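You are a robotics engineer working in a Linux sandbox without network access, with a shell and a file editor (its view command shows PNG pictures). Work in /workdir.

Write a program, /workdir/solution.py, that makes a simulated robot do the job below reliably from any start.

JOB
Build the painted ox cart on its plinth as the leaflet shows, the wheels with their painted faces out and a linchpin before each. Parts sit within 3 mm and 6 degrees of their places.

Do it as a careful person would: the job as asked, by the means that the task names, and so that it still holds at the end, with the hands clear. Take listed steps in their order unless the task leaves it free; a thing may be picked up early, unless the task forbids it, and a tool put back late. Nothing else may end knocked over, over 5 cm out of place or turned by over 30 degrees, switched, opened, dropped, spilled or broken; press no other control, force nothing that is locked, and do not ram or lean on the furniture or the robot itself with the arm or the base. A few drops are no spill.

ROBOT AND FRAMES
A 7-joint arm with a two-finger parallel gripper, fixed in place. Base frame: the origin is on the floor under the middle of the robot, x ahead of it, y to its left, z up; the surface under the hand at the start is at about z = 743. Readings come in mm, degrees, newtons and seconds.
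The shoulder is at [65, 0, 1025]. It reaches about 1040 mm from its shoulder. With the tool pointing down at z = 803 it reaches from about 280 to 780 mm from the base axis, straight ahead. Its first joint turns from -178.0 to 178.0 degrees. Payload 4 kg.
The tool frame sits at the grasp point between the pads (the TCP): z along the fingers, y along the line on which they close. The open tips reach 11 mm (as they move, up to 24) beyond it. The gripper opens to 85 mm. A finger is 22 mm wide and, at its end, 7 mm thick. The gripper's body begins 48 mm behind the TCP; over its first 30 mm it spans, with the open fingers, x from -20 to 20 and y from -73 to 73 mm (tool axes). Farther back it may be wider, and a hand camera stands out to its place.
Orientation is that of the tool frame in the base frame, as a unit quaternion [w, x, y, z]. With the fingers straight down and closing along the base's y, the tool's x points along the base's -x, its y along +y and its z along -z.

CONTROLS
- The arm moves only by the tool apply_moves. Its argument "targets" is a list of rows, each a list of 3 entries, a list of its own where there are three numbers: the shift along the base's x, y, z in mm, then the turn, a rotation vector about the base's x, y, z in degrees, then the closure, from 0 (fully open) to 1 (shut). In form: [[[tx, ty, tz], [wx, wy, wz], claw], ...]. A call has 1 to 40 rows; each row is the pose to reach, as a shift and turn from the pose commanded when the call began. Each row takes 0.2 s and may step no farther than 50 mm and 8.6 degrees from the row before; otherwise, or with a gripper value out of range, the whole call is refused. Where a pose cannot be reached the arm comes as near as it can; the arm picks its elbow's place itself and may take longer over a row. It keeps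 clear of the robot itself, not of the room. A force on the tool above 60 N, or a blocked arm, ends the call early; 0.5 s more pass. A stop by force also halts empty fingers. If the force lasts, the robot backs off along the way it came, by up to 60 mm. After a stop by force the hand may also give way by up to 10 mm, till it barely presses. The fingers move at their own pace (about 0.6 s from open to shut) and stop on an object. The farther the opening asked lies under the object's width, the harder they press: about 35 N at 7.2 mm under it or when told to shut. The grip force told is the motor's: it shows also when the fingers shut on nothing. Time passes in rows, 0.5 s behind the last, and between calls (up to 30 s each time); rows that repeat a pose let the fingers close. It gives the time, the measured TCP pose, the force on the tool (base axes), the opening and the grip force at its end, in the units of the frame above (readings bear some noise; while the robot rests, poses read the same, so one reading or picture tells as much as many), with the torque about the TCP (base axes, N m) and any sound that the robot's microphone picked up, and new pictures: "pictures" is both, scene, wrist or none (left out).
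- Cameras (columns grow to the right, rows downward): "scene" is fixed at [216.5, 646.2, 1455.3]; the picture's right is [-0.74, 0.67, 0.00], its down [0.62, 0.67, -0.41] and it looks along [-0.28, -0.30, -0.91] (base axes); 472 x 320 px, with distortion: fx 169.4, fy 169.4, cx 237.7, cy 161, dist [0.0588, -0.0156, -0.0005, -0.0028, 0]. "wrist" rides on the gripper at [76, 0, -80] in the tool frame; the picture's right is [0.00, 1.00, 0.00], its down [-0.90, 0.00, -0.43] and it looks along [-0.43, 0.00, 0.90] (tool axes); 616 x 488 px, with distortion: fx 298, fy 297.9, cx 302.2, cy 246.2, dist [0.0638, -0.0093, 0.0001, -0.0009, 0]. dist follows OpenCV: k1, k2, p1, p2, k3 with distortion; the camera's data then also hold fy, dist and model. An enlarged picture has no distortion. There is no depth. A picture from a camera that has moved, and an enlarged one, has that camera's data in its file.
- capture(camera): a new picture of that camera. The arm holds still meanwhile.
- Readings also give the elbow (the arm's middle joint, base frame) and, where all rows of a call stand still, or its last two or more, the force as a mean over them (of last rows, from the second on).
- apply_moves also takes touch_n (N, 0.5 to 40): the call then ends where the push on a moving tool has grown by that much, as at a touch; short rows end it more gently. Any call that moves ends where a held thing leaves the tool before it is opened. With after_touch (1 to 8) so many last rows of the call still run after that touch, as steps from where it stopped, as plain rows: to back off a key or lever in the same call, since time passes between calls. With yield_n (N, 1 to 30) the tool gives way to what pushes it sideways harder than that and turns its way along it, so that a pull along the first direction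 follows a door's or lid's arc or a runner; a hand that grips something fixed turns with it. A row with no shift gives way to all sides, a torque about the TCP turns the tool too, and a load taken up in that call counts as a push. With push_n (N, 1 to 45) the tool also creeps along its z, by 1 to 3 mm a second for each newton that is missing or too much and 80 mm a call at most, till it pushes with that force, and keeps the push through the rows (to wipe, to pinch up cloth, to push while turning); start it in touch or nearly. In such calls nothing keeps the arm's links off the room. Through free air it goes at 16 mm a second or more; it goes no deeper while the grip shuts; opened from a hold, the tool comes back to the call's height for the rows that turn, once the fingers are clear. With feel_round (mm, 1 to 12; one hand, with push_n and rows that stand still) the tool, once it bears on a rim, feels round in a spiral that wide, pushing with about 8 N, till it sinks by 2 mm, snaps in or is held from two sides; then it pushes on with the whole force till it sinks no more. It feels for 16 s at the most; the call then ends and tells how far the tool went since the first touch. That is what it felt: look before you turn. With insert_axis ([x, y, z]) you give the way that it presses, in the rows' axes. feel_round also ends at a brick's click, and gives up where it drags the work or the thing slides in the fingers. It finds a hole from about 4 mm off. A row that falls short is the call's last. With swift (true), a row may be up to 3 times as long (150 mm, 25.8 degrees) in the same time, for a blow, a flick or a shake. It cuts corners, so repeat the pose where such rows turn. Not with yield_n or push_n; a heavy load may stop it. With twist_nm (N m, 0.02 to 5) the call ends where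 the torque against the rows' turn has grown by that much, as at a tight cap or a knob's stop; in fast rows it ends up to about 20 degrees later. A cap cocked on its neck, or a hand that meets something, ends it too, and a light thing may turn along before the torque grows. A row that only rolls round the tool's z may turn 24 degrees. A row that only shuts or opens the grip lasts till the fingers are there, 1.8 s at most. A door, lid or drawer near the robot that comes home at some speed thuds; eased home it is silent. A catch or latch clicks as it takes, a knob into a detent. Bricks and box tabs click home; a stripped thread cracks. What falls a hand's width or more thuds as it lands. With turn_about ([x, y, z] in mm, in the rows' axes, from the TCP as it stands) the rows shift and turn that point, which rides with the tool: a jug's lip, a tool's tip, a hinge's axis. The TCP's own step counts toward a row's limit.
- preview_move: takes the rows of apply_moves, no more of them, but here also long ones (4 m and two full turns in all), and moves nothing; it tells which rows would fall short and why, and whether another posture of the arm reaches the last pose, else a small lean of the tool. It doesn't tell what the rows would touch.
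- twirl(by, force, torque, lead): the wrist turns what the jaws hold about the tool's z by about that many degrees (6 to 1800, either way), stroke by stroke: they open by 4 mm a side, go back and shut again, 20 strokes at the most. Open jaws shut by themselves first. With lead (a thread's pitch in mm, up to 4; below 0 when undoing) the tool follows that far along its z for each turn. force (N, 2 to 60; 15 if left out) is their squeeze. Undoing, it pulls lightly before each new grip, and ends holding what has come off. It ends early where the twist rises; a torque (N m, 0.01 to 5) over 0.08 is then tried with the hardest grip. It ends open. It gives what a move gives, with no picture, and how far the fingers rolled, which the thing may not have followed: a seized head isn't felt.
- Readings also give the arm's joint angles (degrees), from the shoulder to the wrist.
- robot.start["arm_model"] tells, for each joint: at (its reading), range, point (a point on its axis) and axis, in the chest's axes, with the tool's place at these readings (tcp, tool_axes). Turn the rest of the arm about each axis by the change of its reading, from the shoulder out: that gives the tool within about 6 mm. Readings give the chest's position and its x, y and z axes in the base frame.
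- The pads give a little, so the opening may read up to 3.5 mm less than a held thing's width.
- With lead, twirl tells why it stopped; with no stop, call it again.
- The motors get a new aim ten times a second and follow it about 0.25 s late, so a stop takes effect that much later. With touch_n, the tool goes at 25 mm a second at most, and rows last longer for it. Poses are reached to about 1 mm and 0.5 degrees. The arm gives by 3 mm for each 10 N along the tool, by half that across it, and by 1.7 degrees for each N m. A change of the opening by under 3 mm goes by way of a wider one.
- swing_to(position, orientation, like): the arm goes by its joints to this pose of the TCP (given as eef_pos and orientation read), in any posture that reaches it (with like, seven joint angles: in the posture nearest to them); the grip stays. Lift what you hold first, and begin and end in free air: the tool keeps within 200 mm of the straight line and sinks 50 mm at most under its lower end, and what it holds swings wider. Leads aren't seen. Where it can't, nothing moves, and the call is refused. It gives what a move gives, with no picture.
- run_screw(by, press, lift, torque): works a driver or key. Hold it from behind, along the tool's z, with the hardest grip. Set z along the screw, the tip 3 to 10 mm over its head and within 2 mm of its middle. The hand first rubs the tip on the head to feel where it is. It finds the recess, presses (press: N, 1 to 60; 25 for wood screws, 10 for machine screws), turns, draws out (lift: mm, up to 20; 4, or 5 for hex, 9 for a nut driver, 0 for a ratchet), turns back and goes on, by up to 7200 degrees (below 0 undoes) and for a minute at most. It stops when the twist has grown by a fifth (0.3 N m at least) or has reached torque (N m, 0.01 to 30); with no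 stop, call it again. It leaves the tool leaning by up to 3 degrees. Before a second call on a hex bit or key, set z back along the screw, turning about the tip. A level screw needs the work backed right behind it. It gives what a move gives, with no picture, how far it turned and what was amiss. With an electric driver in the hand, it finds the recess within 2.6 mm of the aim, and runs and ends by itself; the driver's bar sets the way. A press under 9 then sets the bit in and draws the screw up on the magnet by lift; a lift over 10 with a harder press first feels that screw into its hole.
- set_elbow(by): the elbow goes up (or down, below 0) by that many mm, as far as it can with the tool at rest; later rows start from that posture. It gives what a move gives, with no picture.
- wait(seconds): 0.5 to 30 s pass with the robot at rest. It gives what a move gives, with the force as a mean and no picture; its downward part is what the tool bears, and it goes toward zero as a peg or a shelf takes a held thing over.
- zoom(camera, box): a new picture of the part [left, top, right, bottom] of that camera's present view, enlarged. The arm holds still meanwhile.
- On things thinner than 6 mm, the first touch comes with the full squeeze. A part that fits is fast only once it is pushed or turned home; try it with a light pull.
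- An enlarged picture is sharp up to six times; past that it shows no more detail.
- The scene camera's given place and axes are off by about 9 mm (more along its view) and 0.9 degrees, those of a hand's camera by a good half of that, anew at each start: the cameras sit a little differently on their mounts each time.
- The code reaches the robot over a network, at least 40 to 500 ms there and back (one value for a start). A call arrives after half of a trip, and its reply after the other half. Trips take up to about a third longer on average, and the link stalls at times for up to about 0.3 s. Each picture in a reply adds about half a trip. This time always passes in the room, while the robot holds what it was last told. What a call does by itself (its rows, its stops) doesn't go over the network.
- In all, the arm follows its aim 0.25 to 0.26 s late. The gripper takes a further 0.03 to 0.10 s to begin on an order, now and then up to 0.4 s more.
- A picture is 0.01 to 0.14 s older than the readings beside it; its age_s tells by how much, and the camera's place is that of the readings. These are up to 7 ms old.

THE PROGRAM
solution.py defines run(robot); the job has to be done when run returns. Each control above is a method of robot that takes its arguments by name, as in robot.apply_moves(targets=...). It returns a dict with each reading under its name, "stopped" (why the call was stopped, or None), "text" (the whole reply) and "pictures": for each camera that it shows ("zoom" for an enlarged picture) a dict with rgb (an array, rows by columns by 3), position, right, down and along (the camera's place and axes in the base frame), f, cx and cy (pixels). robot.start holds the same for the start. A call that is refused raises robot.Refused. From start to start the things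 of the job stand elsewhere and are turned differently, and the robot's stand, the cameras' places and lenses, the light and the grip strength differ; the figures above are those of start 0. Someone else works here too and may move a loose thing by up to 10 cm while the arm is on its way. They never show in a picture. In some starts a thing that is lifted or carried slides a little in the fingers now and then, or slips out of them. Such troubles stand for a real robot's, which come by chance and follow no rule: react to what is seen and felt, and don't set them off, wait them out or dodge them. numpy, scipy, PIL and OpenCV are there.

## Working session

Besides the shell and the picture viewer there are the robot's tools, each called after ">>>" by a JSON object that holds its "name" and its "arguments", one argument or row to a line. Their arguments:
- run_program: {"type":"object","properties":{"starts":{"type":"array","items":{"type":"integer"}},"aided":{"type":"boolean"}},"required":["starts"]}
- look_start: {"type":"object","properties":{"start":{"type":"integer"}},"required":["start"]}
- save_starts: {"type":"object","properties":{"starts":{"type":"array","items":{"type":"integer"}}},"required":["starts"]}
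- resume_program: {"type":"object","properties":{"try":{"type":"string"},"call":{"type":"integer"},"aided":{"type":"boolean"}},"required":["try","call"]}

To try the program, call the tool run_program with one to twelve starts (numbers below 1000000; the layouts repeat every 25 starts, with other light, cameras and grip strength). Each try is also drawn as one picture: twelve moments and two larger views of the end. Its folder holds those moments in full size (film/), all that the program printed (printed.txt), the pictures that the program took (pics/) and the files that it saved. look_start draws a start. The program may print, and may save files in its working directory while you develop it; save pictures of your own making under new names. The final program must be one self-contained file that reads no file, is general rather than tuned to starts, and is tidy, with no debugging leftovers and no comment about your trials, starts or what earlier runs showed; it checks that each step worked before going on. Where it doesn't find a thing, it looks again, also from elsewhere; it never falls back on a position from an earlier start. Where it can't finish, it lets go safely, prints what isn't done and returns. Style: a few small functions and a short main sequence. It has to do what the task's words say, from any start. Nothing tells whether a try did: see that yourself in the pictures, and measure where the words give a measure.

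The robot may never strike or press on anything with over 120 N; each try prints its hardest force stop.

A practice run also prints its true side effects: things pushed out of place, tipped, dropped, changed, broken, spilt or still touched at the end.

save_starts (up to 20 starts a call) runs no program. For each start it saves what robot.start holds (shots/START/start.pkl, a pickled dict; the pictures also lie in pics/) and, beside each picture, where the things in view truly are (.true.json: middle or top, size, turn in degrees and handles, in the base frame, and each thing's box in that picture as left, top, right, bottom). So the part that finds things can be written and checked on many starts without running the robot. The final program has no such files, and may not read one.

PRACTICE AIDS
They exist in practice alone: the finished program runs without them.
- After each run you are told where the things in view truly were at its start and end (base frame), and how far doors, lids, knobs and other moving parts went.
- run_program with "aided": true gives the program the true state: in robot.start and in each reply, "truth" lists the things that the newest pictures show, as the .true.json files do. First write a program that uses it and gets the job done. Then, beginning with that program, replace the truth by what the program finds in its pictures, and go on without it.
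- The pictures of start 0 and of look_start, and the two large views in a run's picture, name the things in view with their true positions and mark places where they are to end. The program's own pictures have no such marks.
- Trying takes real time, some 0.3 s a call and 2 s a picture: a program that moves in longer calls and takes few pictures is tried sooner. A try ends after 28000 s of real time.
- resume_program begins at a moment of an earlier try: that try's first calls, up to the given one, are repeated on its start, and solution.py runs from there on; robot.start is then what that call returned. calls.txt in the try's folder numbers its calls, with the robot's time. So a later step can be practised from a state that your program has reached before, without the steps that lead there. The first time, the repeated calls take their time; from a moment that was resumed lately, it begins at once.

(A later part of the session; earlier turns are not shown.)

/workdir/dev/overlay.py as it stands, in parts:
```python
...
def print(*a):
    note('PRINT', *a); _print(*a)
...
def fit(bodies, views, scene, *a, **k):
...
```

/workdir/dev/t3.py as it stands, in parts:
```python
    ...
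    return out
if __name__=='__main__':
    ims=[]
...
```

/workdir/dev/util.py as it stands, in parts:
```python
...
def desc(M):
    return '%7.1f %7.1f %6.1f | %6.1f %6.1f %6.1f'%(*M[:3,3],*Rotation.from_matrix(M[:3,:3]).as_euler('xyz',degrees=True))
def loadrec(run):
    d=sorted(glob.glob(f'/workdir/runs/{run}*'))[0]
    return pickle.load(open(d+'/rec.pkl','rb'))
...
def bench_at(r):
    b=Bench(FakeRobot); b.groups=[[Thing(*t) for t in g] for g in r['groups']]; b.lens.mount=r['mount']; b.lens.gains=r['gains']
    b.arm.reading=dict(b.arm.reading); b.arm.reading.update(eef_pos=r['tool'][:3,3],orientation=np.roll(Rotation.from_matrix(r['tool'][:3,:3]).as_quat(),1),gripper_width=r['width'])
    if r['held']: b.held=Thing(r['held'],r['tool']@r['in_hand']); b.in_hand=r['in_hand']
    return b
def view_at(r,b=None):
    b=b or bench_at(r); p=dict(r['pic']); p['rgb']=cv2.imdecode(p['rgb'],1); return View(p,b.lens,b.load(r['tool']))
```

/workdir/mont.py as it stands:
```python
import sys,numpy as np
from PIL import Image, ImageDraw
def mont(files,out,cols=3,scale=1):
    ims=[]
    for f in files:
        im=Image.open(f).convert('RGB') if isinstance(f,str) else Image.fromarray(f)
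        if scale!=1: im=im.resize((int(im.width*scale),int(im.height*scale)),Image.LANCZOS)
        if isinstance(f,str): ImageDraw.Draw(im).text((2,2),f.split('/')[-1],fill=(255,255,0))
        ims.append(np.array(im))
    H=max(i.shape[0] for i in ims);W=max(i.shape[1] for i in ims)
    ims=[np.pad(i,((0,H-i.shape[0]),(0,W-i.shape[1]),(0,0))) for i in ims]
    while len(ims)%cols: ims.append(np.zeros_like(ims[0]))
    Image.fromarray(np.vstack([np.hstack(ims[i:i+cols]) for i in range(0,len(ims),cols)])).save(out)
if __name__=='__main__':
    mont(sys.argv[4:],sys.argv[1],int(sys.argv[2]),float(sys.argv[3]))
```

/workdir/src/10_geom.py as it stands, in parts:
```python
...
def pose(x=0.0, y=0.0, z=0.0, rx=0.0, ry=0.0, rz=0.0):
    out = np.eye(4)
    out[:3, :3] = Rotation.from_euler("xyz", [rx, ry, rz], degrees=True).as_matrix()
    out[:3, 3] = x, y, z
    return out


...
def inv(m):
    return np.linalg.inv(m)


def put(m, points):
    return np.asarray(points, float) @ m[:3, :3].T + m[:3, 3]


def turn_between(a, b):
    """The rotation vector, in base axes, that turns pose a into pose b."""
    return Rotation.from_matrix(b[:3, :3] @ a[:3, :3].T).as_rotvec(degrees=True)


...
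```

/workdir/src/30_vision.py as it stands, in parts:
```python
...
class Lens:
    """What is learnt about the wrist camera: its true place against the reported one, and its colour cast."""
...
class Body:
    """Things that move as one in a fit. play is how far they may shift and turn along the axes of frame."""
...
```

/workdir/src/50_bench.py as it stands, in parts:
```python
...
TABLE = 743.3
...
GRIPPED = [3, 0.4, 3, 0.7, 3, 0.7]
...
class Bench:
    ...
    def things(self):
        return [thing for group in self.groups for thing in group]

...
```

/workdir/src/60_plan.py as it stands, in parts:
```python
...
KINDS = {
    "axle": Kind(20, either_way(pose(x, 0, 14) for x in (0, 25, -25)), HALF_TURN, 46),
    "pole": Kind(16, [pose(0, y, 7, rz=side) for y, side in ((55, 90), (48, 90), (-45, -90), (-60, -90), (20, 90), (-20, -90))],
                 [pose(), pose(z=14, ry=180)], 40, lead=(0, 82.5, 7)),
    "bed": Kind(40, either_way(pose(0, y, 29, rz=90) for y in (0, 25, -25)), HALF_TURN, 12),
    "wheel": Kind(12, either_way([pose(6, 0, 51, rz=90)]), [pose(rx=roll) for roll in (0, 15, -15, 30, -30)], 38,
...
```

```bash
cd /workdir/dev; cat > b2.py <<'E'
from util import *
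for run in sys.argv[1:]:
    R=loadrec(run); R=R[:60]; last=R[9]; lens=Lens(); lens.mount=last['mount'].copy(); lens.gains=last['gains']
    b=bench_at(last); static=[g for g in b.groups if g[0].name in('plinth','board rack','stake rack','yoke','linchpin')]
    static+=[g[:1] for g in b.groups if g[0].name=='wheel rest']
    th=[t for g in static for t in g]; vs=[]
    for r in R:
        if r['n']<10: r=dict(r,groups=last['groups'])
        bb=bench_at(r); bb.lens=lens; v=view_at(r,bb); v.n=r['n']
        v.riders+= [t for t in bb.things if t.name in('axle','pole','bed','wheel','leaflet','tin')]; vs.append(v)
    print(run,desc(lens.mount))
    B=[Body(g,[2,2,1,0,0,1]) for g in static]; fit(B,vs,th,(2,1.5,1),1)
    print('   all',desc(lens.mount),[(x.things[0].name,x.moved[:3].round(1).tolist(),round(x.things[0].pose[2,3]-TABLE,1)) for x in B[:4]])
    m0=lens.mount.copy(); D=[]
    for v in vs[:40:2]:
        lens.mount=m0.copy(); B=[Body(g,[0]*6) for g in static]; fit(B,[v],th,(2,1.5,1),.2)
        d=inv(m0)@lens.mount; w=v.pose[:3,:3]@d[:3,3]; D.append(np.r_[w,turn_between(np.eye(4),d)])
        if len(sys.argv)<3: print('  ',v.n,sum(x.seen for x in B),D[-1])
    print('   per view sd',np.std(D,0))
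E
python b2.py 018_start7; python b2.py 018_start5 018_start3 017
```

```text
018_start7    -3.3     3.9   -5.7 |    0.3    0.0    0.5
   all    -3.3     3.9   -5.4 |    0.3    0.0    0.5 [('plinth', [0.3, -0.4, 0.3], np.float64(1.5)), ('yoke', [-0.4, -0.3, 0.1], np.float64(1.0)), ('board rack', [0.0, -0.6, 0.6], np.float64(1.0)), ('stake rack', [0.0, -0.4, -0.1], np.float64(0.6))]
   1 570 [ 0.06 -0.17  0.04 -0.04  0.01 -0.01]
   3 505 [-0.1  -0.21 -0.22 -0.   -0.01  0.03]
   5 18 [-0.04  0.05  0.03 -0.01 -0.   -0.01]
   7 605 [ 0.23 -0.33 -0.16  0.   -0.03  0.02]
   9 569 [ 0.17 -0.36  0.35 -0.01 -0.01 -0.05]
   11 99 [ 0.01 -0.01 -0.01  0.   -0.    0.  ]
   13 413 [ 0.21  0.17 -0.37  0.03  0.01 -0.02]
   15 71 [ 0.43  0.66 -0.61  0.01 -0.06  0.01]
   17 524 [-0.02  0.16 -0.06  0.02  0.01  0.02]
   19 369 [-0.08  0.18 -0.32  0.03 -0.04  0.01]
   21 413 [-0.05  0.17 -0.31  0.02 -0.05  0.02]
   23 154 [ 0.04  0.23 -0.02 -0.    0.01 -0.01]
   25 515 [-0.36  0.14  0.39 -0.   -0.06 -0.03]
   27 443 [-0.17  0.17  0.04 -0.01 -0.04  0.06]
   29 432 [-0.32 -0.05  0.12 -0.01 -0.05  0.01]
   31 0 [ 0. -0.  0. -0.  0.  0.]
   33 538 [ 0.47 -0.51  0.56  0.04 -0.03  0.02]
   35 287 [ 0.23 -0.11 -0.09 -0.03 -0.    0.01]
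   37 328 [-0.11 -0.24 -0.01  0.   -0.    0.01]
   39 200 [-0.17 -0.85  1.11  0.02  0.04  0.02]
   per view sd [0.21 0.31 0.36 0.02 0.03 0.02]
018_start5    -4.2     0.8    0.1 |    0.1    0.1    0.4
   all    -4.2     1.3   -0.3 |    0.1    0.0    0.4 [('plinth', [-0.1, 0.2, 0.8], np.float64(1.6)), ('yoke', [-0.0, 0.2, 0.6], np.float64(1.1)), ('board rack', [-0.1, 0.1, 0.5], np.float64(0.5)), ('stake rack', [0.1, 0.3, 0.4], np.float64(0.4))]
   per view sd [0.2  0.22 0.25 0.02 0.03 0.02]
018_start3    -3.5     3.6   -0.4 |   -0.2   -0.1    0.2
   all    -3.7     4.1   -0.5 |   -0.1   -0.1    0.2 [('plinth', [-0.2, 0.1, 0.5], np.float64(1.4)), ('yoke', [-0.4, 0.2, 0.8], np.float64(0.8)), ('board rack', [-0.2, -0.1, 0.8], np.float64(0.8)), ('stake rack', [0.0, -0.1, 0.4], np.float64(0.9))]
   per view sd [0.24 0.22 0.18 0.03 0.02 0.03]
017    -7.4     2.4   -7.9 |   -0.2    0.2    0.2
   all    -7.5     2.9   -7.9 |   -0.2    0.2    0.2 [('plinth', [-0.2, 0.1, 0.8], np.float64(1.3)), ('yoke', [-0.1, -0.1, 0.1], np.float64(1.0)), ('board rack', [-0.0, -0.0, 0.1], np.float64(1.0)), ('stake rack', [-0.1, 0.2, -0.1], np.float64(0.6))]
   per view sd [0.13 0.11 0.12 0.01 0.02 0.02]
```

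```bash
cd /workdir/dev; cat > h1.py <<'E'
from util import *
import util
def carries(runs):
    for run in runs:
        R=loadrec(run); cur=None
        for r in R:
            if not r['held']: 
                if cur: yield run,cur
                cur=None
            elif cur is None: cur=[r]
            elif len(cur)<4: cur.append(r)
        if cur: yield run,cur
def bench(runs,play=GRIPPED,slacks=(3,1.5,1,.7),show=True):
    S={}
    for run,c in carries(runs):
        h0=c[0]['in_hand']; D=[]
        for r in c:
            b=bench_at(r); b.in_hand=h0; v=view_at(r,b); part=v.riders[1]; lead=KINDS[part.name].lead
            B=Body([part],play,v.riders[0].pose); q=util.fit([B],[v],b.things,slacks)
            h=inv(r['tool'])@part.pose; D.append(np.r_[put(h,lead)-put(h0,lead),turn_between(h0,h)[1],q])
        D=np.array(D); S.setdefault(part.name,[]).append(D)
        if show: print(run[-7:],part.name[:6],c[0]['n'],' | '.join('%4.1f %4.1f %4.1f r%4.1f q%.2f'%tuple(d) for d in D))
    for k,v in S.items(): print(k,'scatter',np.sqrt(np.mean([d[:,:4].var(0) for d in v if len(d)>1],0)),'rms',np.sqrt(np.mean(np.vstack(v)[:,:4]**2,0)),'q %.2f'%np.vstack(v)[:,4].mean())
if __name__=='__main__': bench(['016','017','018_start3','018_start5','018_start7'])
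E
python h1.py
```

```text
016 axle 12 -0.2  0.0 -0.6 r-0.1 q0.88 |  1.4  0.1  1.1 r-0.6 q0.88 |  1.6  0.2  1.4 r-0.5 q0.89 |  1.7  0.4  1.2 r-0.4 q0.87
016 pole 20 -0.4  0.9  2.0 r-1.0 q0.84 | -0.4  1.0  3.0 r-1.1 q0.85 | -0.3  0.6  2.0 r-0.9 q1.00 | -0.3  0.7  1.6 r-0.8 q1.00
016 bed 28  0.0 -0.4  0.3 r-0.1 q0.88 | -0.9  0.6  0.7 r-0.1 q0.85 | -0.7  0.6  0.3 r-0.1 q0.84 | -0.8  0.7  0.8 r-0.0 q0.81
017 axle 12  0.3 -0.2  0.4 r 0.0 q0.91 |  1.4  0.3 -1.1 r 0.0 q0.72 |  1.7  0.3 -0.8 r 0.1 q0.88 |  2.0 -0.1 -0.8 r 0.2 q0.88
017 pole 20  0.7  1.1 -0.4 r-0.9 q0.84 |  0.6  0.8  0.2 r-0.8 q1.00 |  0.8  0.8 -0.0 r-0.9 q0.98 |  0.9  0.6  0.1 r-0.4 q1.00
017 bed 28 -0.4 -0.5  1.0 r-0.0 q0.88
_start3 axle 12  0.2  0.5  1.4 r-0.1 q0.94 |  0.6  0.0  1.2 r 0.2 q0.98 |  0.9  0.2  1.5 r 0.2 q1.00 |  0.9  0.2  1.1 r 0.1 q1.00
_start3 pole 20  0.5  1.1  0.9 r-0.6 q0.97 |  0.6  1.3  1.2 r-0.6 q0.97 |  0.6  1.4  0.4 r-0.7 q0.90 |  0.5  1.3  0.5 r-0.6 q0.92
_start3 bed 31 -0.4  1.1  1.0 r-0.2 q0.83 | -1.4  0.9  4.7 r-1.3 q0.77 | -1.4  0.7  5.5 r-0.4 q0.86 | -1.5 -0.1  0.8 r-1.1 q0.47
_start3 wheel 39  0.8  0.1 -0.4 r 0.4 q0.79 |  0.2  0.7 -0.5 r 0.2 q0.84 | -0.2  0.5  0.6 r-0.0 q0.75 |  0.3  0.7 -0.1 r 0.2 q0.68
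_start3 wheel 47  0.4  0.6 -0.3 r 0.3 q0.60 |  0.4  0.2 -0.4 r 0.4 q0.91 | -0.2 -0.1  1.0 r 0.1 q0.84 |  0.1  0.1  0.7 r 0.0 q0.86
_start3 linchp 71  1.3  0.5  0.5 r 0.7 q0.39
_start5 axle 12 -0.3  0.5  0.3 r-0.1 q0.96 |  0.1 -0.5 -0.4 r-0.2 q0.97 |  0.2 -0.5  0.3 r-0.2 q0.93 |  0.1 -0.5 -0.4 r-0.3 q0.91
_start5 pole 21  1.7  0.2 -1.0 r 0.2 q1.00 |  0.1 -0.3 -0.6 r 0.3 q0.93 |  0.1 -0.5 -0.8 r 0.2 q0.91 | -0.0  0.3 -1.4 r-0.1 q0.92
_start5 bed 30 -0.2 -0.6 -2.2 r-0.2 q0.89 |  0.8 -0.3 -2.1 r-0.2 q0.88 |  1.2 -0.0 -2.7 r-0.0 q0.87 |  0.8  0.0 -2.2 r-0.0 q0.86
_start5 wheel 38  0.7  0.0 -1.2 r 0.3 q0.91 | -0.2 -0.6  0.2 r-0.1 q0.97 |  0.0 -0.3 -0.8 r-0.1 q0.88 |  0.3 -0.6  1.0 r 0.0 q0.94
_start5 wheel 50  0.7  0.8 -1.3 r 0.3 q0.94 | -0.4  1.3 -2.0 r-0.2 q0.80 |  0.1  0.4 -1.0 r 0.1 q0.89 | -0.0  0.5  1.0 r 0.0 q0.96
_start5 linchp 58 -1.6  0.6  0.1 r-0.9 q0.88 | -1.5 -0.1 -0.2 r-0.5 q0.87 | -0.5  0.1 -0.8 r 0.0 q0.60 | -0.8 -0.1 -0.3 r-0.1 q0.63
_start5 stake 66  1.1  0.6 -0.9 r 0.5 q0.76 |  0.4 -1.1 -0.9 r 0.4 q0.79 |  0.6 -0.8 -0.9 r 0.5 q0.73 |  0.6 -1.1 -0.2 r 0.4 q0.77
_start7 axle 16  0.0 -0.4  0.1 r-0.1 q0.96 |  0.5 -0.4 -0.0 r 0.2 q0.91 |  0.5 -0.4  0.0 r 0.3 q0.92 |  0.4 -0.4 -0.3 r 0.3 q0.94
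_start7 pole 24  0.7 -0.1  2.2 r-0.0 q0.98 |  0.2 -0.2  2.3 r-0.1 q0.95 |  0.3  0.4  0.7 r-0.5 q0.94 |  0.1  0.7  0.4 r-0.6 q0.95
_start7 bed 32  0.5  0.5  0.6 r-0.0 q0.82 |  0.9 -0.9  0.5 r 0.1 q0.83 |  0.8 -0.7  0.4 r-0.0 q0.84 |  0.9 -0.9 -0.0 r-0.0 q0.83
_start7 wheel 40  0.0 -0.1 -0.3 r 0.3 q0.99 |  0.3  0.2 -0.5 r 0.3 q0.97 |  0.0  0.5 -0.0 r-0.1 q0.97 | -0.3  0.6 -0.1 r-0.0 q0.95
_start7 wheel 48  1.0 -0.4 -0.8 r 0.5 q0.91 |  0.8 -0.3 -1.6 r 0.3 q0.90 |  1.4 -0.9 -0.4 r 0.8 q0.83 |  2.1 -0.3 -0.4 r 1.0 q0.86
axle scatter [0.48 0.25 0.49 0.12] rms [0.98 0.36 0.88 0.26] q 0.92
pole scatter [0.34 0.26 0.5  0.17] rms [0.61 0.81 1.38 0.64] q 0.94
bed scatter [0.39 0.44 1.08 0.24] rms [0.89 0.63 2.15 0.43] q 0.82
wheel scatter [0.35 0.26 0.69 0.18] rms [0.66 0.53 0.85 0.34] q 0.87
linchpin scatter [0.48 0.3  0.32 0.36] rms [1.22 0.38 0.46 0.56] q 0.67
stake scatter [0.27 0.69 0.27 0.04] rms [0.73 0.92 0.76 0.46] q 0.76
```

```bash
cd /workdir && ls && wc -l src/* dev/* && cat src/10_geom.py src/20_shapes.py
```

```text
__pycache__
dev
e1.py
explib.py
lg.sh
mk.sh
mont.py
montage.py
pics
runs
shots
solution.py
src
start0
tab.py
tab2.py
tmp
   76 src/10_geom.py
  183 src/20_shapes.py
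  197 src/30_vision.py
  107 src/35_search.py
  101 src/40_arm.py
  173 src/50_bench.py
  134 src/60_plan.py
  118 src/70_build.py
   29 dev/b1.py
   19 dev/b2.py
   28 dev/cal1.py
   12 dev/data.py
   34 dev/eng.py
   18 dev/g1.py
   21 dev/g2.py
   28 dev/g3.py
   24 dev/h1.py
   12 dev/m2.py
    8 dev/m3.py
   15 dev/n1.py
   74 dev/overlay.py
   14 dev/p1.py
    5 dev/s2.pkl
   11 dev/show.py
   26 dev/skip.py
   59 dev/t1.py
    9 dev/t2.py
   12 dev/t3.py
   16 dev/t4.py
   20 dev/t5.py
   21 dev/t6.py
   25 dev/t7.py
   14 dev/t8.py
   11 dev/t9.py
   37 dev/tri.py
   35 dev/util.py
    3 dev/v1.py
    7 dev/v2.py
    5 dev/v3.py
    1 dev/x1.pkl
   25 dev/x2.py
 1767 total
"""Builds the painted ox cart on its plinth, in the order of the leaflet.

Every thing on the table has a model made of convex solids. The models are found in the wrist
camera's pictures by colour and fitted to the edges; the same models keep the hand clear of things.
Lengths are in mm, angles in degrees, and poses are 4 x 4 matrices.
"""
import itertools
from functools import cached_property, lru_cache

import cv2
import numpy as np
from scipy.optimize import least_squares
from scipy.spatial import ConvexHull
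from scipy.spatial.transform import Rotation


# ---------------------------------------------------------------- poses

def pose(x=0.0, y=0.0, z=0.0, rx=0.0, ry=0.0, rz=0.0):
    out = np.eye(4)
    out[:3, :3] = Rotation.from_euler("xyz", [rx, ry, rz], degrees=True).as_matrix()
    out[:3, 3] = x, y, z
    return out


def pose_of(position, axes):
    out = np.eye(4)
    out[:3, :3], out[:3, 3] = Rotation.from_matrix(axes).as_matrix(), position
    return out


def motion(shift=(0, 0, 0), turn=(0, 0, 0), about=(0, 0, 0)):
    """A turn (rotation vector) about a point, then a shift."""
    out = np.eye(4)
    out[:3, :3] = Rotation.from_rotvec(turn, degrees=True).as_matrix()
    out[:3, 3] = np.add(shift, about) - out[:3, :3] @ about
    return out


def inv(m):
    return np.linalg.inv(m)


def put(m, points):
    return np.asarray(points, float) @ m[:3, :3].T + m[:3, 3]


def turn_between(a, b):
    """The rotation vector, in base axes, that turns pose a into pose b."""
    return Rotation.from_matrix(b[:3, :3] @ a[:3, :3].T).as_rotvec(degrees=True)


def raised(tool, by):
    return motion([0, 0, by]) @ tool


def between(a, b, count):
    return [motion((b - a)[:3, 3] * t, turn_between(a, b) * t, a[:3, 3]) @ a for t in np.linspace(0, 1, count)]


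def length(v):
    return np.linalg.norm(v, axis=-1)


def unit(v):
    return v / np.maximum(length(v), 1e-9)[..., None]


def heading(v):
    return np.degrees(np.arctan2(v[1], v[0]))


def wrap(angle):
    return (angle + 180) % 360 - 180


# ---------------------------------------------------------------- models

PAINTS = dict(table=(92, 125, 122), brown=(95, 58, 46), wood=(185, 133, 100), red=(188, 60, 52),
              green=(58, 112, 73), orange=(182, 85, 40), rack=(165, 85, 38), sack=(170, 135, 90),
              yellow=(220, 170, 50), brass=(135, 100, 35), blue=(39, 53, 90), tyre=(61, 55, 56),
              hole=(35, 18, 14), white=(185, 172, 170), hand=(35, 35, 38))
PAINT = {name: i for i, name in enumerate(PAINTS)}


class Shape:
    """A union of convex solids, each given as (paint, corner points)."""

    def __init__(self, *solids):
        self.solids = solids
        planes, edges = [], []
        for paint, corners in solids:
            hull = ConvexHull(corners)
            planes.append(np.unique(hull.equations.round(5), axis=0))
            normal = hull.equations[:, :3]
            for i, side in np.argwhere(hull.neighbors > np.arange(len(normal))[:, None]):
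                j = hull.neighbors[i, side]
                if normal[i] @ normal[j] < 0.9999:
                    a, b = hull.points[np.delete(hull.simplices[i], side)]
                    count = int(length(b - a) / 1.5) + 1
                    along = a + (np.arange(count)[:, None] + 0.5) / count * (b - a)
                    edges.append(np.c_[along, np.tile(np.r_[unit(b - a), normal[i], normal[j], PAINT[paint]],
                                                      (count, 1))])
        self.planes = np.vstack(planes)
        self.first = np.cumsum([0] + [len(p) for p in planes[:-1]])
        self.paints = np.array([PAINT[paint] for paint, _ in solids])
        edges = np.vstack(edges)
        self.points, self.along, self.normal_a, self.normal_b = np.split(edges[:, :12], 4, axis=1)
        self.edge_paints = edges[:, 12].astype(int)
        self.corners = np.vstack([corners for _, corners in solids])
        self.low, self.high = self.corners.min(0), self.corners.max(0)
        self.middle, self.radius = (self.low + self.high) / 2, length(self.high - self.low) / 2
        self.sparse = self.points[np.unique(self.points // 5, axis=0, return_index=True)[1]]

    def hit(self, origins, rays):
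        """How far along each ray the shape is met (inf if not), and the paint there."""
        gap = -(origins @ self.planes[:, :3].T + self.planes[:, 3])
        rate = rays @ self.planes[:, :3].T + 1e-9
        reach = gap / rate
        enter = np.maximum.reduceat(np.where(rate < 0, reach, -np.inf), self.first, axis=1)
        leave = np.minimum.reduceat(np.where(rate > 0, reach, np.inf), self.first, axis=1)
        enter[(enter > leave) | (enter < 0)] = np.inf
        return enter.min(1), self.paints[enter.argmin(1)]

    def distance(self, points, limit):
        """The least distance of these points from the shape (below 0 inside), up to limit."""
        points = points[((points > self.low - limit) & (points < self.high + limit)).all(1)]
        height = points @ self.planes[:, :3].T + self.planes[:, 3]
        return np.maximum.reduceat(height, self.first, axis=1).min(initial=limit)


def box(xs, ys, zs):
    return np.array(list(itertools.product(xs, ys, zs)), float)


def bar(x, y, zs, at=(0, 0)):
    return box((at[0] - x, at[0] + x), (at[1] - y, at[1] + y), zs)


def rod(profile, at=pose(), sides=20):
    """A solid of revolution about z from (z, radius) pairs."""
    angle = (np.arange(sides) + 0.5) * 2 * np.pi / sides
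    return put(at, [(r * np.cos(a), r * np.sin(a), z) for z, r in profile for a in angle])


def plate(outline, half):
    """An outline in x and z, drawn out to both sides along y."""
    return np.array([(x, y, z) for x, z in outline for y in (-half, half)], float)


def mirrored(*solids):
    return [(paint, corners * [side, 1, 1]) for paint, corners in solids for side in (1, -1)]


def hole(radius, *at, **turn):
    return "hole", rod([(-0.05, radius), (0.05, radius)], pose(*at, **turn))


def peg(x, y, foot, top):
    return "wood", rod([(foot, 3), (top - 3, 3), (top, 1.5)], pose(x, y))


def board(half):
    arch = [((half - 6) * t, 49 + 12 * np.cos(t * np.pi / 2)) for t in np.linspace(-1, 1, 13)]
    return Shape(("orange", plate([(-half, 0), (half, 0), (half, 49), (-half, 49)], 2.5)),
                 ("orange", plate(arch, 2.5)))


FOUR = [(1, 1), (1, -1), (-1, 1), (-1, -1)]
SHAPES = {
    # The plinth's frame is the cart's: on the table under the axle, x along the axle, y to the rear.
    "plinth": Shape(("brown", box((-87.2, 87.2), (-234.2, 79.2), (4, 17.2))), ("brown", bar(40, 10, (17.2, 67))),
                    ("brown", bar(8, 8, (17.2, 87), (0, -210))),
                    peg(-30, 0, 67, 113), peg(30, 0, 67, 113), peg(0, -210, 87, 123)),
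    "axle": Shape(("green", bar(58, 10, (0, 20))),
                  *mirrored(("green", box((8.6, 58), (-10, 10), (0, 34))), hole(3.5, 30, 0, 34),
                            ("wood", rod([(58, 6.5), (93, 6.5), (96, 4.5)], pose(z=10, ry=90))),
                            hole(2.8, 84, 0, 16.45))),
    "pole": Shape(("red", bar(8, 147.5, (0, 14))), hole(3.5, 0, -127.5, 14), hole(3.5, 0, -127.5, 0)),
    "bed": Shape(("orange", bar(56, 80, (0, 16))), *mirrored(hole(3.5, 30, 0, 16)),
                 *[("hole", bar(5, 5, (15.95, 16.05), (45 * i, 69 * j))) for i, j in FOUR],
                 *[("sack", np.vstack([bar(20 - a, 24.5 - b, zs, (0, y)) for a, b, zs in
                                       ((0, 5, (16, 45)), (5, 0, (16, 45)), (5, 5, (16, 50)))]))
                   for y in (-25, 25)]),
    # The wheel's x is its axis, from the plain face to the painted one.
    "wheel": Shape(("tyre", rod([(0, 55), (12, 55)], pose(ry=90), 48)),
                   ("orange", rod([(-0.05, 53.7), (12.05, 53.7)], pose(ry=90), 48)),
                   ("blue", rod([(12, 14), (18, 12)], pose(ry=90))),
                   ("blue", rod([(-0.1, 8), (0, 8)], pose(ry=90)))),
    "linchpin": Shape(("yellow", rod([(0, 5.9), (18.5, 5.9), (20, 4.7)])),
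                      ("brass", rod([(-17.7, 0.9), (-15.5, 2.1), (0, 2.1)]))),
    "stake": Shape(("blue", bar(4.5, 4.5, (0, 60))), ("wood", bar(4.5, 4.5, (-14, 0))),
                   ("yellow", rod([(60, 2.5), (63, 4.4), (69, 1.6)], sides=10)),
                   *[("blue", np.vstack([bar(3, 3, (0, 55), (6 * i, 6 * j)), bar(1.4, 1.4, (59,), (6 * i, 6 * j))]))
                     for i, j in FOUR]),
    "long board": board(63.6),
    "short board": board(39.6),
    "yoke": Shape(("yellow", bar(8.6, 8, (6, 22))), hole(3.5, 0, 0, 22), *mirrored(
        ("yellow", plate([(8.6, 0), (20, 0), (25, 8), (25, 23), (8.6, 22)], 8)),
        ("yellow", plate([(25, 8), (42, 12), (42, 24.2), (25, 23)], 8)),
        ("yellow", plate([(42, 12), (57, 8), (57, 21), (42, 24.2)], 8)),
        ("yellow", plate([(57, 8), (62, 0), (72, 0), (73.8, 14), (72, 18), (57, 21)], 8)))),
    "wheel rest": Shape(("rack", bar(27, 54, (0, 24)))),
    "stake rack": Shape(("rack", bar(72, 48, (0, 25))), hole(3.3, 48, 24, 25), hole(3.3, 48, -24, 25)),
    "board rack": Shape(("rack", bar(78, 85, (0, 17)))),
    "tin": Shape(("red", rod([(0, 37.5), (34, 37.5)], sides=32))),
    "leaflet": Shape(("white", plate([(0, 0), (150, 0), (150, 258)], 211))),
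    "mast": Shape(("hand", rod([(740, 35), (1600, 35)], pose(-60, 155), 8))),
}

# What stands together on the table at the start, the one at the bottom first.
WHEEL_IN_REST = [("wheel rest", pose()), ("wheel", pose(-3, 0, 61))]
KITS = [[("plinth", pose())], [("axle", pose())], [("pole", pose())], [("bed", pose())], [("yoke", pose())],
        [("board rack", pose()), ("short board", pose(0, -66, 5)), ("short board", pose(0, -22, 5)),
         ("long board", pose(0, 22, 5)), ("long board", pose(0, 66, 5))],
        [("stake rack", pose())] + [("stake", pose(24 * i - 24, 24 * j, 25)) for i, j in FOUR],
        WHEEL_IN_REST, WHEEL_IN_REST, [("tin", pose())], [("leaflet", pose())],
        [("linchpin", pose(z=6, ry=90))], [("linchpin", pose(z=6, ry=90))]]


def tip_reach(width):
    """How far the finger tips reach beyond the TCP at this opening."""
    return np.sqrt(57 ** 2 - (width / 2 - 5.5) ** 2) - 32.7


@lru_cache(None)
def hand_shape(width):
    """The gripper, its camera and the wrist, in the tool's frame."""
    y, tip = width / 2, tip_reach(width)
    finger = [box((-11, 11), (y, y + 7.5), (tip - 38, tip)), box((-10, 10), (y + 7, y + 13), (tip - 44, tip - 6)),
              np.vstack([box((-19, 19), (y, y + 12), (tip - 43,)), box((-19, 19), (6, 22), (-82,))]),
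              np.vstack([box((-14, 14), (y + 3, y + 14), (tip - 38,)), box((-14, 14), (y + 28,), (tip - 48,)),
                         box((-14, 14), (20, 61 + width / 7), (-64 - width / 5, -75 - width / 5))])]
    body = [bar(20, 20, (-105, -48)), bar(20, 43, (-105, -66)), rod([(-240, 38), (-101, 38)], sides=10),
            rod([(-360, 52), (-250, 52), (-240, 38)], sides=10), box((-55, -30), (-22, 22), (-122, -83)),
            box((30, 76), (-47, 47), (-164, -137)), box((30, 70), (-8, 8), (-126, -104)),
            plate([(62, -93), (85, -82), (97, -105), (73, -116)], 14)]
    return Shape(*[("hand", c * [1, side, 1]) for c in finger for side in (1, -1)], *[("hand", c) for c in body])


class Thing:
    def __init__(self, name, at, shape=None):
        self.name, self.pose, self.shape = name, at, shape or SHAPES[name]

    @property
    def middle(self):
        return put(self.pose, self.shape.middle)


def clearance(a, others, limit=12.0):
    """The gap between a thing and the nearest of the others, up to limit."""
    for b in others:
        if length(a.middle - b.middle) < a.shape.radius + b.shape.radius + limit:
            a_in_b = inv(b.pose) @ a.pose
            limit = min(b.shape.distance(put(a_in_b, a.shape.sparse), limit),
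                        a.shape.distance(put(inv(a_in_b), b.shape.sparse), limit))
    return limit
```

```bash
cd /workdir && cat src/30_vision.py src/35_search.py
```

```text
# ---------------------------------------------------------------- seeing

def tint(rgb):
    """Two measures of hue and a weak one of brightness, which shading changes little."""
    total = rgb.sum(-1) + 30
    return np.stack([(rgb[..., 0] - rgb[..., 1]) / total, (rgb[..., 2] - rgb[..., 1]) / total,
                     0.1 * np.log(total)], -1)


TINTS = tint(np.array(list(PAINTS.values()), np.float32))


class Lens:
    """What is learnt about the wrist camera: its true place against the reported one, and its colour cast."""

    def __init__(self):
        self.mount, self.gains = np.eye(4), np.ones(3, np.float32)

    def balance(self, views):
        """Sets the gains so that the table has its known colour."""
        rgb = np.vstack([view.rgb[::4, ::4].reshape(-1, 3) for view in views])
        table = rgb[length(tint(rgb) - TINTS[PAINT["table"]]) < 0.08]
        self.gains = np.float32(PAINTS["table"] / np.median(table, axis=0))


class View:
    """A picture without distortion, with the things that ride with the camera and block its sight."""

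    def __init__(self, picture, lens, riders=()):
        self.lens, self.riders = lens, list(riders)
        self.focal = np.array([picture["f"], picture.get("fy", picture["f"])])
        self.centre = np.array([picture["cx"], picture["cy"]])
        self.reported = pose_of(picture["position"], np.c_[picture["right"], picture["down"], picture["along"]])
        self.rgb = np.ascontiguousarray(picture["rgb"]).astype(np.float32)
        self.size = np.array(self.rgb.shape[1::-1])
        if "dist" in picture:
            matrix, bend = np.r_[np.c_[np.diag(self.focal), self.centre], [[0, 0, 1]]], np.array(picture["dist"], float)
            plain = cv2.getOptimalNewCameraMatrix(matrix, bend, self.size.tolist(), 0)[0]
            self.rgb = cv2.undistort(self.rgb, matrix, bend, None, plain)
            self.focal, self.centre = plain.diagonal()[:2], plain[:2, 2]

    @property
    def pose(self):
        return self.reported @ self.lens.mount

    @cached_property
    def free(self):
        """A mask, at a quarter of the size, of where no rider blocks the sight."""
        pixels = np.mgrid[0:self.size[0]:4, 0:self.size[1]:4].T
        depth, _ = cast(self.riders, self.pose[:3, 3], self.rays(pixels.reshape(-1, 2)))
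        return cv2.erode(np.isinf(depth).reshape(pixels.shape[:2]).astype(np.float32), np.ones((7, 7)))

    def project(self, points):
        local = put(inv(self.pose), points)
        return local[..., :2] / np.maximum(local[..., 2:], 1.0) * self.focal + self.centre

    def rays(self, pixels):
        return unit(np.c_[(pixels - self.centre) / self.focal, np.ones(len(pixels))]) @ self.pose[:3, :3].T

    def shows(self, pixels, margin=2):
        return ((pixels > margin) & (pixels < self.size - 1 - margin)).all(-1)

    def colours(self, pixels):
        return cv2.remap(self.rgb, pixels.astype(np.float32), None, cv2.INTER_LINEAR,
                         borderMode=cv2.BORDER_REPLICATE) * self.lens.gains


def cast(things, origin, rays):
    """For rays from a point: the distance to the first thing met, and its paint."""
    depth, paint = np.full(len(rays), np.inf), np.full(len(rays), PAINT["table"])
    for thing in things:
        to_middle = thing.middle - origin
        near = np.flatnonzero(to_middle @ to_middle - (rays @ to_middle) ** 2 < thing.shape.radius ** 2)
        if len(near):
            reach, met = thing.shape.hit(put(inv(thing.pose), origin), rays[near] @ thing.pose[:3, :3])
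            first = reach < depth[near]
            depth[near[first]], paint[near[first]] = reach[first], met[first]
    return depth, paint


def outline(thing, view, scene):
    """Visible points of a thing's outline, their outward directions in the picture, and the paints on both sides."""
    shape, eye = thing.shape, view.pose[:3, 3]
    sight = shape.points - put(inv(thing.pose), eye)
    rim = np.flatnonzero((sight * shape.normal_a).sum(1) * (sight * shape.normal_b).sum(1) < 0)
    pixels = view.project(put(thing.pose, shape.points[rim]))
    rim, pixels = rim[view.shows(pixels, 4)], pixels[view.shows(pixels, 4)]
    spaced = np.unique(np.c_[pixels // 4, shape.edge_paints[rim]], axis=0, return_index=True)[1]
    rim, pixels = rim[spaced], pixels[spaced]
    points = shape.points[rim]
    normals = unit(view.project(put(thing.pose, points + 0.1 * shape.along[rim])) - pixels)[:, ::-1] * [1, -1]
    back = np.abs((sight[rim] * shape.normal_a[rim]).sum(1, keepdims=True)) * shape.normal_b[rim]
    back += np.abs((sight[rim] * shape.normal_b[rim]).sum(1, keepdims=True)) * shape.normal_a[rim]
    normals *= np.sign(((view.project(put(thing.pose, points + 0.1 * unit(back))) - pixels) * normals).sum(1))[:, None]
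    scene = [thing] + [t for t in [*scene, *view.riders] if t is not thing]
    distance = length(sight[rim])
    ahead, _ = cast(scene, eye, view.rays(pixels + 0.05 * normals))
    behind, outer = cast(scene, eye, view.rays(pixels + 1.5 * normals))
    _, inner = cast(scene, eye, view.rays(pixels - 1.5 * normals))
    keep = (ahead > distance - 0.7) & (inner == shape.edge_paints[rim]) & (outer != PAINT["hand"])
    keep &= (outer != inner) | (behind > distance + 8)
    return points[keep], normals[keep], inner[keep], outer[keep]


def match_edges(view, pixels, normals, inner, outer, span):
    """Looks along each normal for an edge between the expected paints; gives its offset and a weight."""
    steps = np.arange(-span - 3, span + 3.1, 0.5)
    line = pixels[:, None] + steps[:, None] * normals[:, None]
    rgb = sum(view.colours(line + k * normals[:, None, ::-1] * [1, -1]) for k in (-1, 0, 1)) / 3
    emphasis = np.where(inner[:, None, None] == PAINT["hole"], [0.2, 0.2, 1.3], 1.0)
    tints = tint(rgb) * emphasis
    inside, outside = (tints[:, :-10] + tints[:, 2:-8]) / 2, (tints[:, 8:-2] + tints[:, 10:]) / 2
    change = rgb[:, 7:-3] - rgb[:, 3:-7]
    strength = length(change - 0.6 * change.mean(-1, keepdims=True))
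    own, expected = TINTS[inner][:, None] * emphasis, (TINTS[inner] - TINTS[outer])[:, None] * emphasis
    size = length(expected) + 0.02
    as_expected = np.clip(((inside - outside) * expected).sum(-1) / size ** 2, 0, 0.6) / 0.6
    leaves_own = np.clip((length(outside - own) - length(inside - own)) / 0.15, 0, 1)
    score = np.maximum(as_expected, 0.7 * leaves_own) + 0.3 * (inner == outer)[:, None]
    score *= strength / (strength + 8) / (1 + (length(inside - own) / 0.2) ** 4)
    score *= 1 - 0.25 * (steps[5:-5] / span) ** 2
    before, here, after = strength[:, :-2], strength[:, 1:-1], strength[:, 2:]
    score = score[:, 1:-1] * ((here >= before) & (here > after))
    best = np.arange(len(pixels)), score.argmax(1)
    before, here, after = before[best], here[best], after[best]
    offset = steps[6:-6][best[1]] + np.clip(0.25 * (before - after) / (before - 2 * here + after - 1e-6), -0.5, 0.5)
    return offset, np.where(score[best] > 0.12, score[best], 0)


class Body:
    """Things that move as one in a fit. play is how far they may shift and turn along the axes of frame."""

    def __init__(self, things, play, frame=None):
        self.things, self.play = things, np.array(play, float)
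        self.frame = motion(things[0].middle) if frame is None else frame
        self.moved, self.quality, self.seen = np.zeros(6), 0.0, 0

    def move(self, step):
        change = self.frame @ motion(step[:3], step[3:]) @ inv(self.frame)
        self.moved += step
        for thing in self.things:
            thing.pose = change @ thing.pose


def edge_terms(body, view, scene, slack):
    """For each outline point: its paint, its miss in pixels, its weight, and how body and camera change the miss."""
    parts = [(thing, *outline(thing, view, scene)) for thing in body.things]
    points = np.vstack([put(thing.pose, local) for thing, local, *_ in parts])
    if len(points) < 5:
        return np.zeros(0, int), np.zeros(0), np.zeros(0), np.zeros((0, 6)), np.zeros((0, 6))
    normals, inner, outer = (np.concatenate([part[i] for part in parts]) for i in (2, 3, 4))
    local = put(inv(view.pose), points)
    span = np.clip(round(slack * view.focal[0] / np.median(local[:, 2])), 2, 45)
    offset, weight = match_edges(view, view.project(points), normals, inner, outer, span)
    pull = normals * view.focal / local[:, 2:]
    pull = np.c_[pull, -(pull * local[:, :2]).sum(1) / local[:, 2]]
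    in_frame = pull @ view.pose[:3, :3].T @ body.frame[:3, :3]
    lever = put(inv(body.frame), points)
    return (inner, offset, weight, np.c_[in_frame, np.radians(np.cross(lever, in_frame))],
            -np.c_[pull, np.radians(np.cross(local, pull))])


def fit(bodies, views, scene, slacks=(6, 3, 1.5, 0.7), mount_play=0.0):
    """Moves the bodies (and, given play, the camera on its mount) till their outlines lie on the pictures' edges.

    Each slack is how far, in mm, one round looks for the edges. A body's quality is the share of its outline found.
    """
    play = np.concatenate([body.play for body in bodies] + [mount_play * np.array([5, 5, 5, 0.6, 0.6, 0.6])])
    lens, mount_moved = views[0].lens, np.zeros(6)
    for slack in slacks:
        paints, misses, weights, rows, owners, scales = [], [], [], [], [], []
        for (i, body), view in itertools.product(enumerate(bodies), views):
            paint, miss, weight, by_body, by_mount = edge_terms(body, view, scene, slack)
            row = np.zeros((len(miss), len(play)))
            row[:, 6 * i:6 * i + 6], row[:, -6:] = by_body, by_mount
            paints.append(paint), misses.append(miss), rows.append(row * play), owners.append(np.full(len(miss), i))
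            weights.append(weight * min(1.0, 60 / (len(miss) + 1)))
            scales.append(length(by_body[:, :3]))
        paint, miss, weight, owner, scale = map(np.concatenate, (paints, misses, weights, owners, scales))
        rows = np.vstack(rows)
        moved = np.concatenate([body.moved for body in bodies] + [mount_moved]) / np.maximum(play, 1e-9)
        step = np.zeros(len(play))
        for share in (1, 0.7, 0.5, 0.35, 0.25, 0.2, 0.15, 0.15):
            trust = weight / (1 + ((miss - rows @ step) / np.maximum(share * slack * scale, 0.7)) ** 2) ** 2
            step = np.linalg.solve(rows.T * trust @ rows + np.eye(len(play)), rows.T @ (trust * miss) - moved)
        found = (weight > 0) & (np.abs(miss - rows @ step) < np.maximum(1.2, 0.5 * scale))
        step *= play
        for i, body in enumerate(bodies):
            body.move(step[6 * i:6 * i + 6])
            body.seen = (owner == i).sum()
            counts, hits = (np.bincount(paint[owner == i], w, len(PAINTS)) for w in (None, found[owner == i]))
            body.quality = (hits / np.sqrt(counts + 4)).sum() / max((counts / np.sqrt(counts + 4)).sum(), 3)
        mount_moved += step[-6:]
        lens.mount = lens.mount @ motion(step[-6:-3], step[-3:])
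    return bodies[0].quality


def resemblance(tints, paint):
    miss = tints - TINTS[PAINT[paint]]
    return np.exp(np.einsum("...i,...i", miss, miss) / -0.012)


def spread_out(points, count):
    """The indices of so many of the points, as far apart as can be."""
    chosen, gap = [], length(points - points.mean(0))
    for _ in range(count):
        chosen.append(gap.argmax())
        gap = np.minimum(gap if len(chosen) > 1 else np.inf, length(points - points[chosen[-1]]))
    return chosen


def top_view(things):
    """For each paint, spots (x, y, height) that show from above of things on a table at z = 0, or around them."""
    corners = np.vstack([put(thing.pose, thing.shape.corners) for thing in things])
    first, last = corners.min(0)[:2] - 16, corners.max(0)[:2] + 16
    step = max(1.0, length(last - first) / 200)
    x, y = np.meshgrid(np.arange(first[0], last[0], step), np.arange(first[1], last[1], step))
    eye = np.r_[(first + last) / 2, 1e5]
    depth, paint = cast(things, eye, unit(np.c_[x.ravel(), y.ravel(), np.zeros(x.size)] - eye))
    spots = np.c_[x.ravel(), y.ravel(), 8 * np.round(np.nan_to_num(eye[2] - depth, neginf=0) / 8)]
    covered, low = np.isfinite(depth), spots[:, 2] < 130
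    inset, gap, low_gap = (step * cv2.distanceTransform(np.uint8(mask).reshape(x.shape), cv2.DIST_L2, 3).ravel()
                           for mask in (covered, ~covered, ~(covered & low)))
    usable = (inset > min(4, inset.max() / 4)) & low | (gap > 8) & (low_gap < 13)
    by_paint = {one: spots[usable & (paint == one)] for one in set(paint[usable]) - {PAINT["hole"]}}
    return {one: own[spread_out(own[:, :2], int(min(np.sqrt(len(own)) * step, 50)) + 1)]
            for one, own in by_paint.items()}


class Overview:
    """Maps of a square of the table that tell how well the pictures show a paint at a height above each cell."""

    def __init__(self, views, centre, half, table):
        self.views, self.table, self.cell = views, table, max(2.0, half / 150)
        steps = np.arange(-half, half, self.cell)
        self.grid = np.stack(np.meshgrid(centre[0] + steps, centre[1] + steps, indexing="ij"), -1)
        self.size, self.border = len(steps), int(320 / self.cell)
        self.level, self.likeness = lru_cache(None)(self.level), lru_cache(None)(self.likeness)

    def level(self, height):
        points = np.dstack([self.grid, np.full((self.size, self.size), self.table + height)])
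        pixels = [(view, np.float32(view.project(points))) for view in self.views]
        tints = np.array([tint(view.colours(at)) for view, at in pixels])
        free = [cv2.remap(view.free, at / 4, None, cv2.INTER_LINEAR) for view, at in pixels]
        return tints, resemblance(tints, "table") ** 2, np.array(free)

    def likeness(self, height, paint):
        tints, bare, free = self.level(height)
        like = free * resemblance(tints, list(PAINTS)[paint])
        like = like.max(0) if paint == PAINT["table"] else (like * (1 - bare)).sum(0) / np.maximum(free.sum(0), 1)
        return np.pad(cv2.GaussianBlur(like + 0.1 * (1 - free.max(0)), (0, 0), 0.6), self.border)

    def scores(self, spots, yaw):
        """The mean, taken geometrically over the paints, of the likeness at the spots when moved to each cell."""
        total = 0
        for paint, own in spots.items():
            summed = np.zeros((self.size, self.size), np.float32)
            for (i, j, _), height in zip(np.int32(put(pose(rz=yaw), own) / self.cell + self.border + 0.5), own[:, 2]):
                summed += self.likeness(height, paint)[i:i + self.size, j:j + self.size]
            total = total + np.log(summed / len(own) + 0.03) * np.float32(np.sqrt(len(own)))
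        return np.exp(total / sum(len(own) ** 0.5 for own in spots.values()))

    def matches(self, things, others):
        """Free places for the things' common origin where the colours agree, the best first, each with its score."""
        spots, yaws, near = top_view(things), np.arange(0, 360, 6), int(20 / self.cell)
        scores = np.array([self.scores(spots, yaw) for yaw in yaws])
        for other in others:
            cells = np.int32((put(other.pose, other.shape.corners)[:, :2] - self.grid[0, 0]) / self.cell)
            scores *= cv2.fillConvexPoly(np.ones_like(scores[0]), cv2.convexHull(cells[:, ::-1].copy()), 0)
        for _ in range(40):
            k, i, j = np.unravel_index(scores.argmax(), scores.shape)
            yield scores[k, i, j], pose(*self.grid[i, j], self.table, rz=yaws[k])
            scores[np.abs(wrap(yaws - yaws[k])) < 50, max(i - near, 0):i + near, max(j - near, 0):j + near] = 0


def search(kit, overview, others):
    """The best place on the table for a kit of (name, pose) among other things: its rating, and the things there."""
    found = []
    for score, place in overview.matches([Thing(*item) for item in kit], others):
        things = [Thing(name, place @ at) for name, at in kit]
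        if len(found) == 8 or any(rating ** 2 > score for rating, _ in found):
            break
        if clearance(things[0], others) > -4:
            quality = fit([Body(things, [10, 10, 0, 0, 0, 8])], overview.views, others + things, (12, 6, 3, 2))
            found.append((np.sqrt(quality * score) * (clearance(things[0], others) > -2), things))
    return max(found, key=lambda entry: entry[0], default=(0.0, []))


def plain_side(wheel, views, scene):
    """Above 0 if the pictures show plain wood on the wheel's plain face and paint on the other, below 0 if not."""
    ring = rod([(0, 24), (0, 36), (0, 47)], pose(ry=90))
    vote = 0.0
    for view, side in itertools.product(views, (-1, 1)):
        points, eye = put(wheel.pose, ring + [6 + 6.1 * side, 0, 0]), view.pose[:3, 3]
        facing, pixels = side * unit(eye - points) @ wheel.pose[:3, 0], view.project(points)
        depth, _ = cast([*scene, *view.riders], eye, unit(points - eye))
        seen = view.shows(pixels) & (facing > 0.2) & (depth > length(points - eye) - 2)
        if seen.sum() > 15:
            tints = tint(view.colours(pixels[None, seen])[0])
            even = (length(tints - np.median(tints, axis=0)) < 0.06).mean()
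            vote -= side * (even - 0.7) * facing[seen].sum() / len(ring)
    return vote
```

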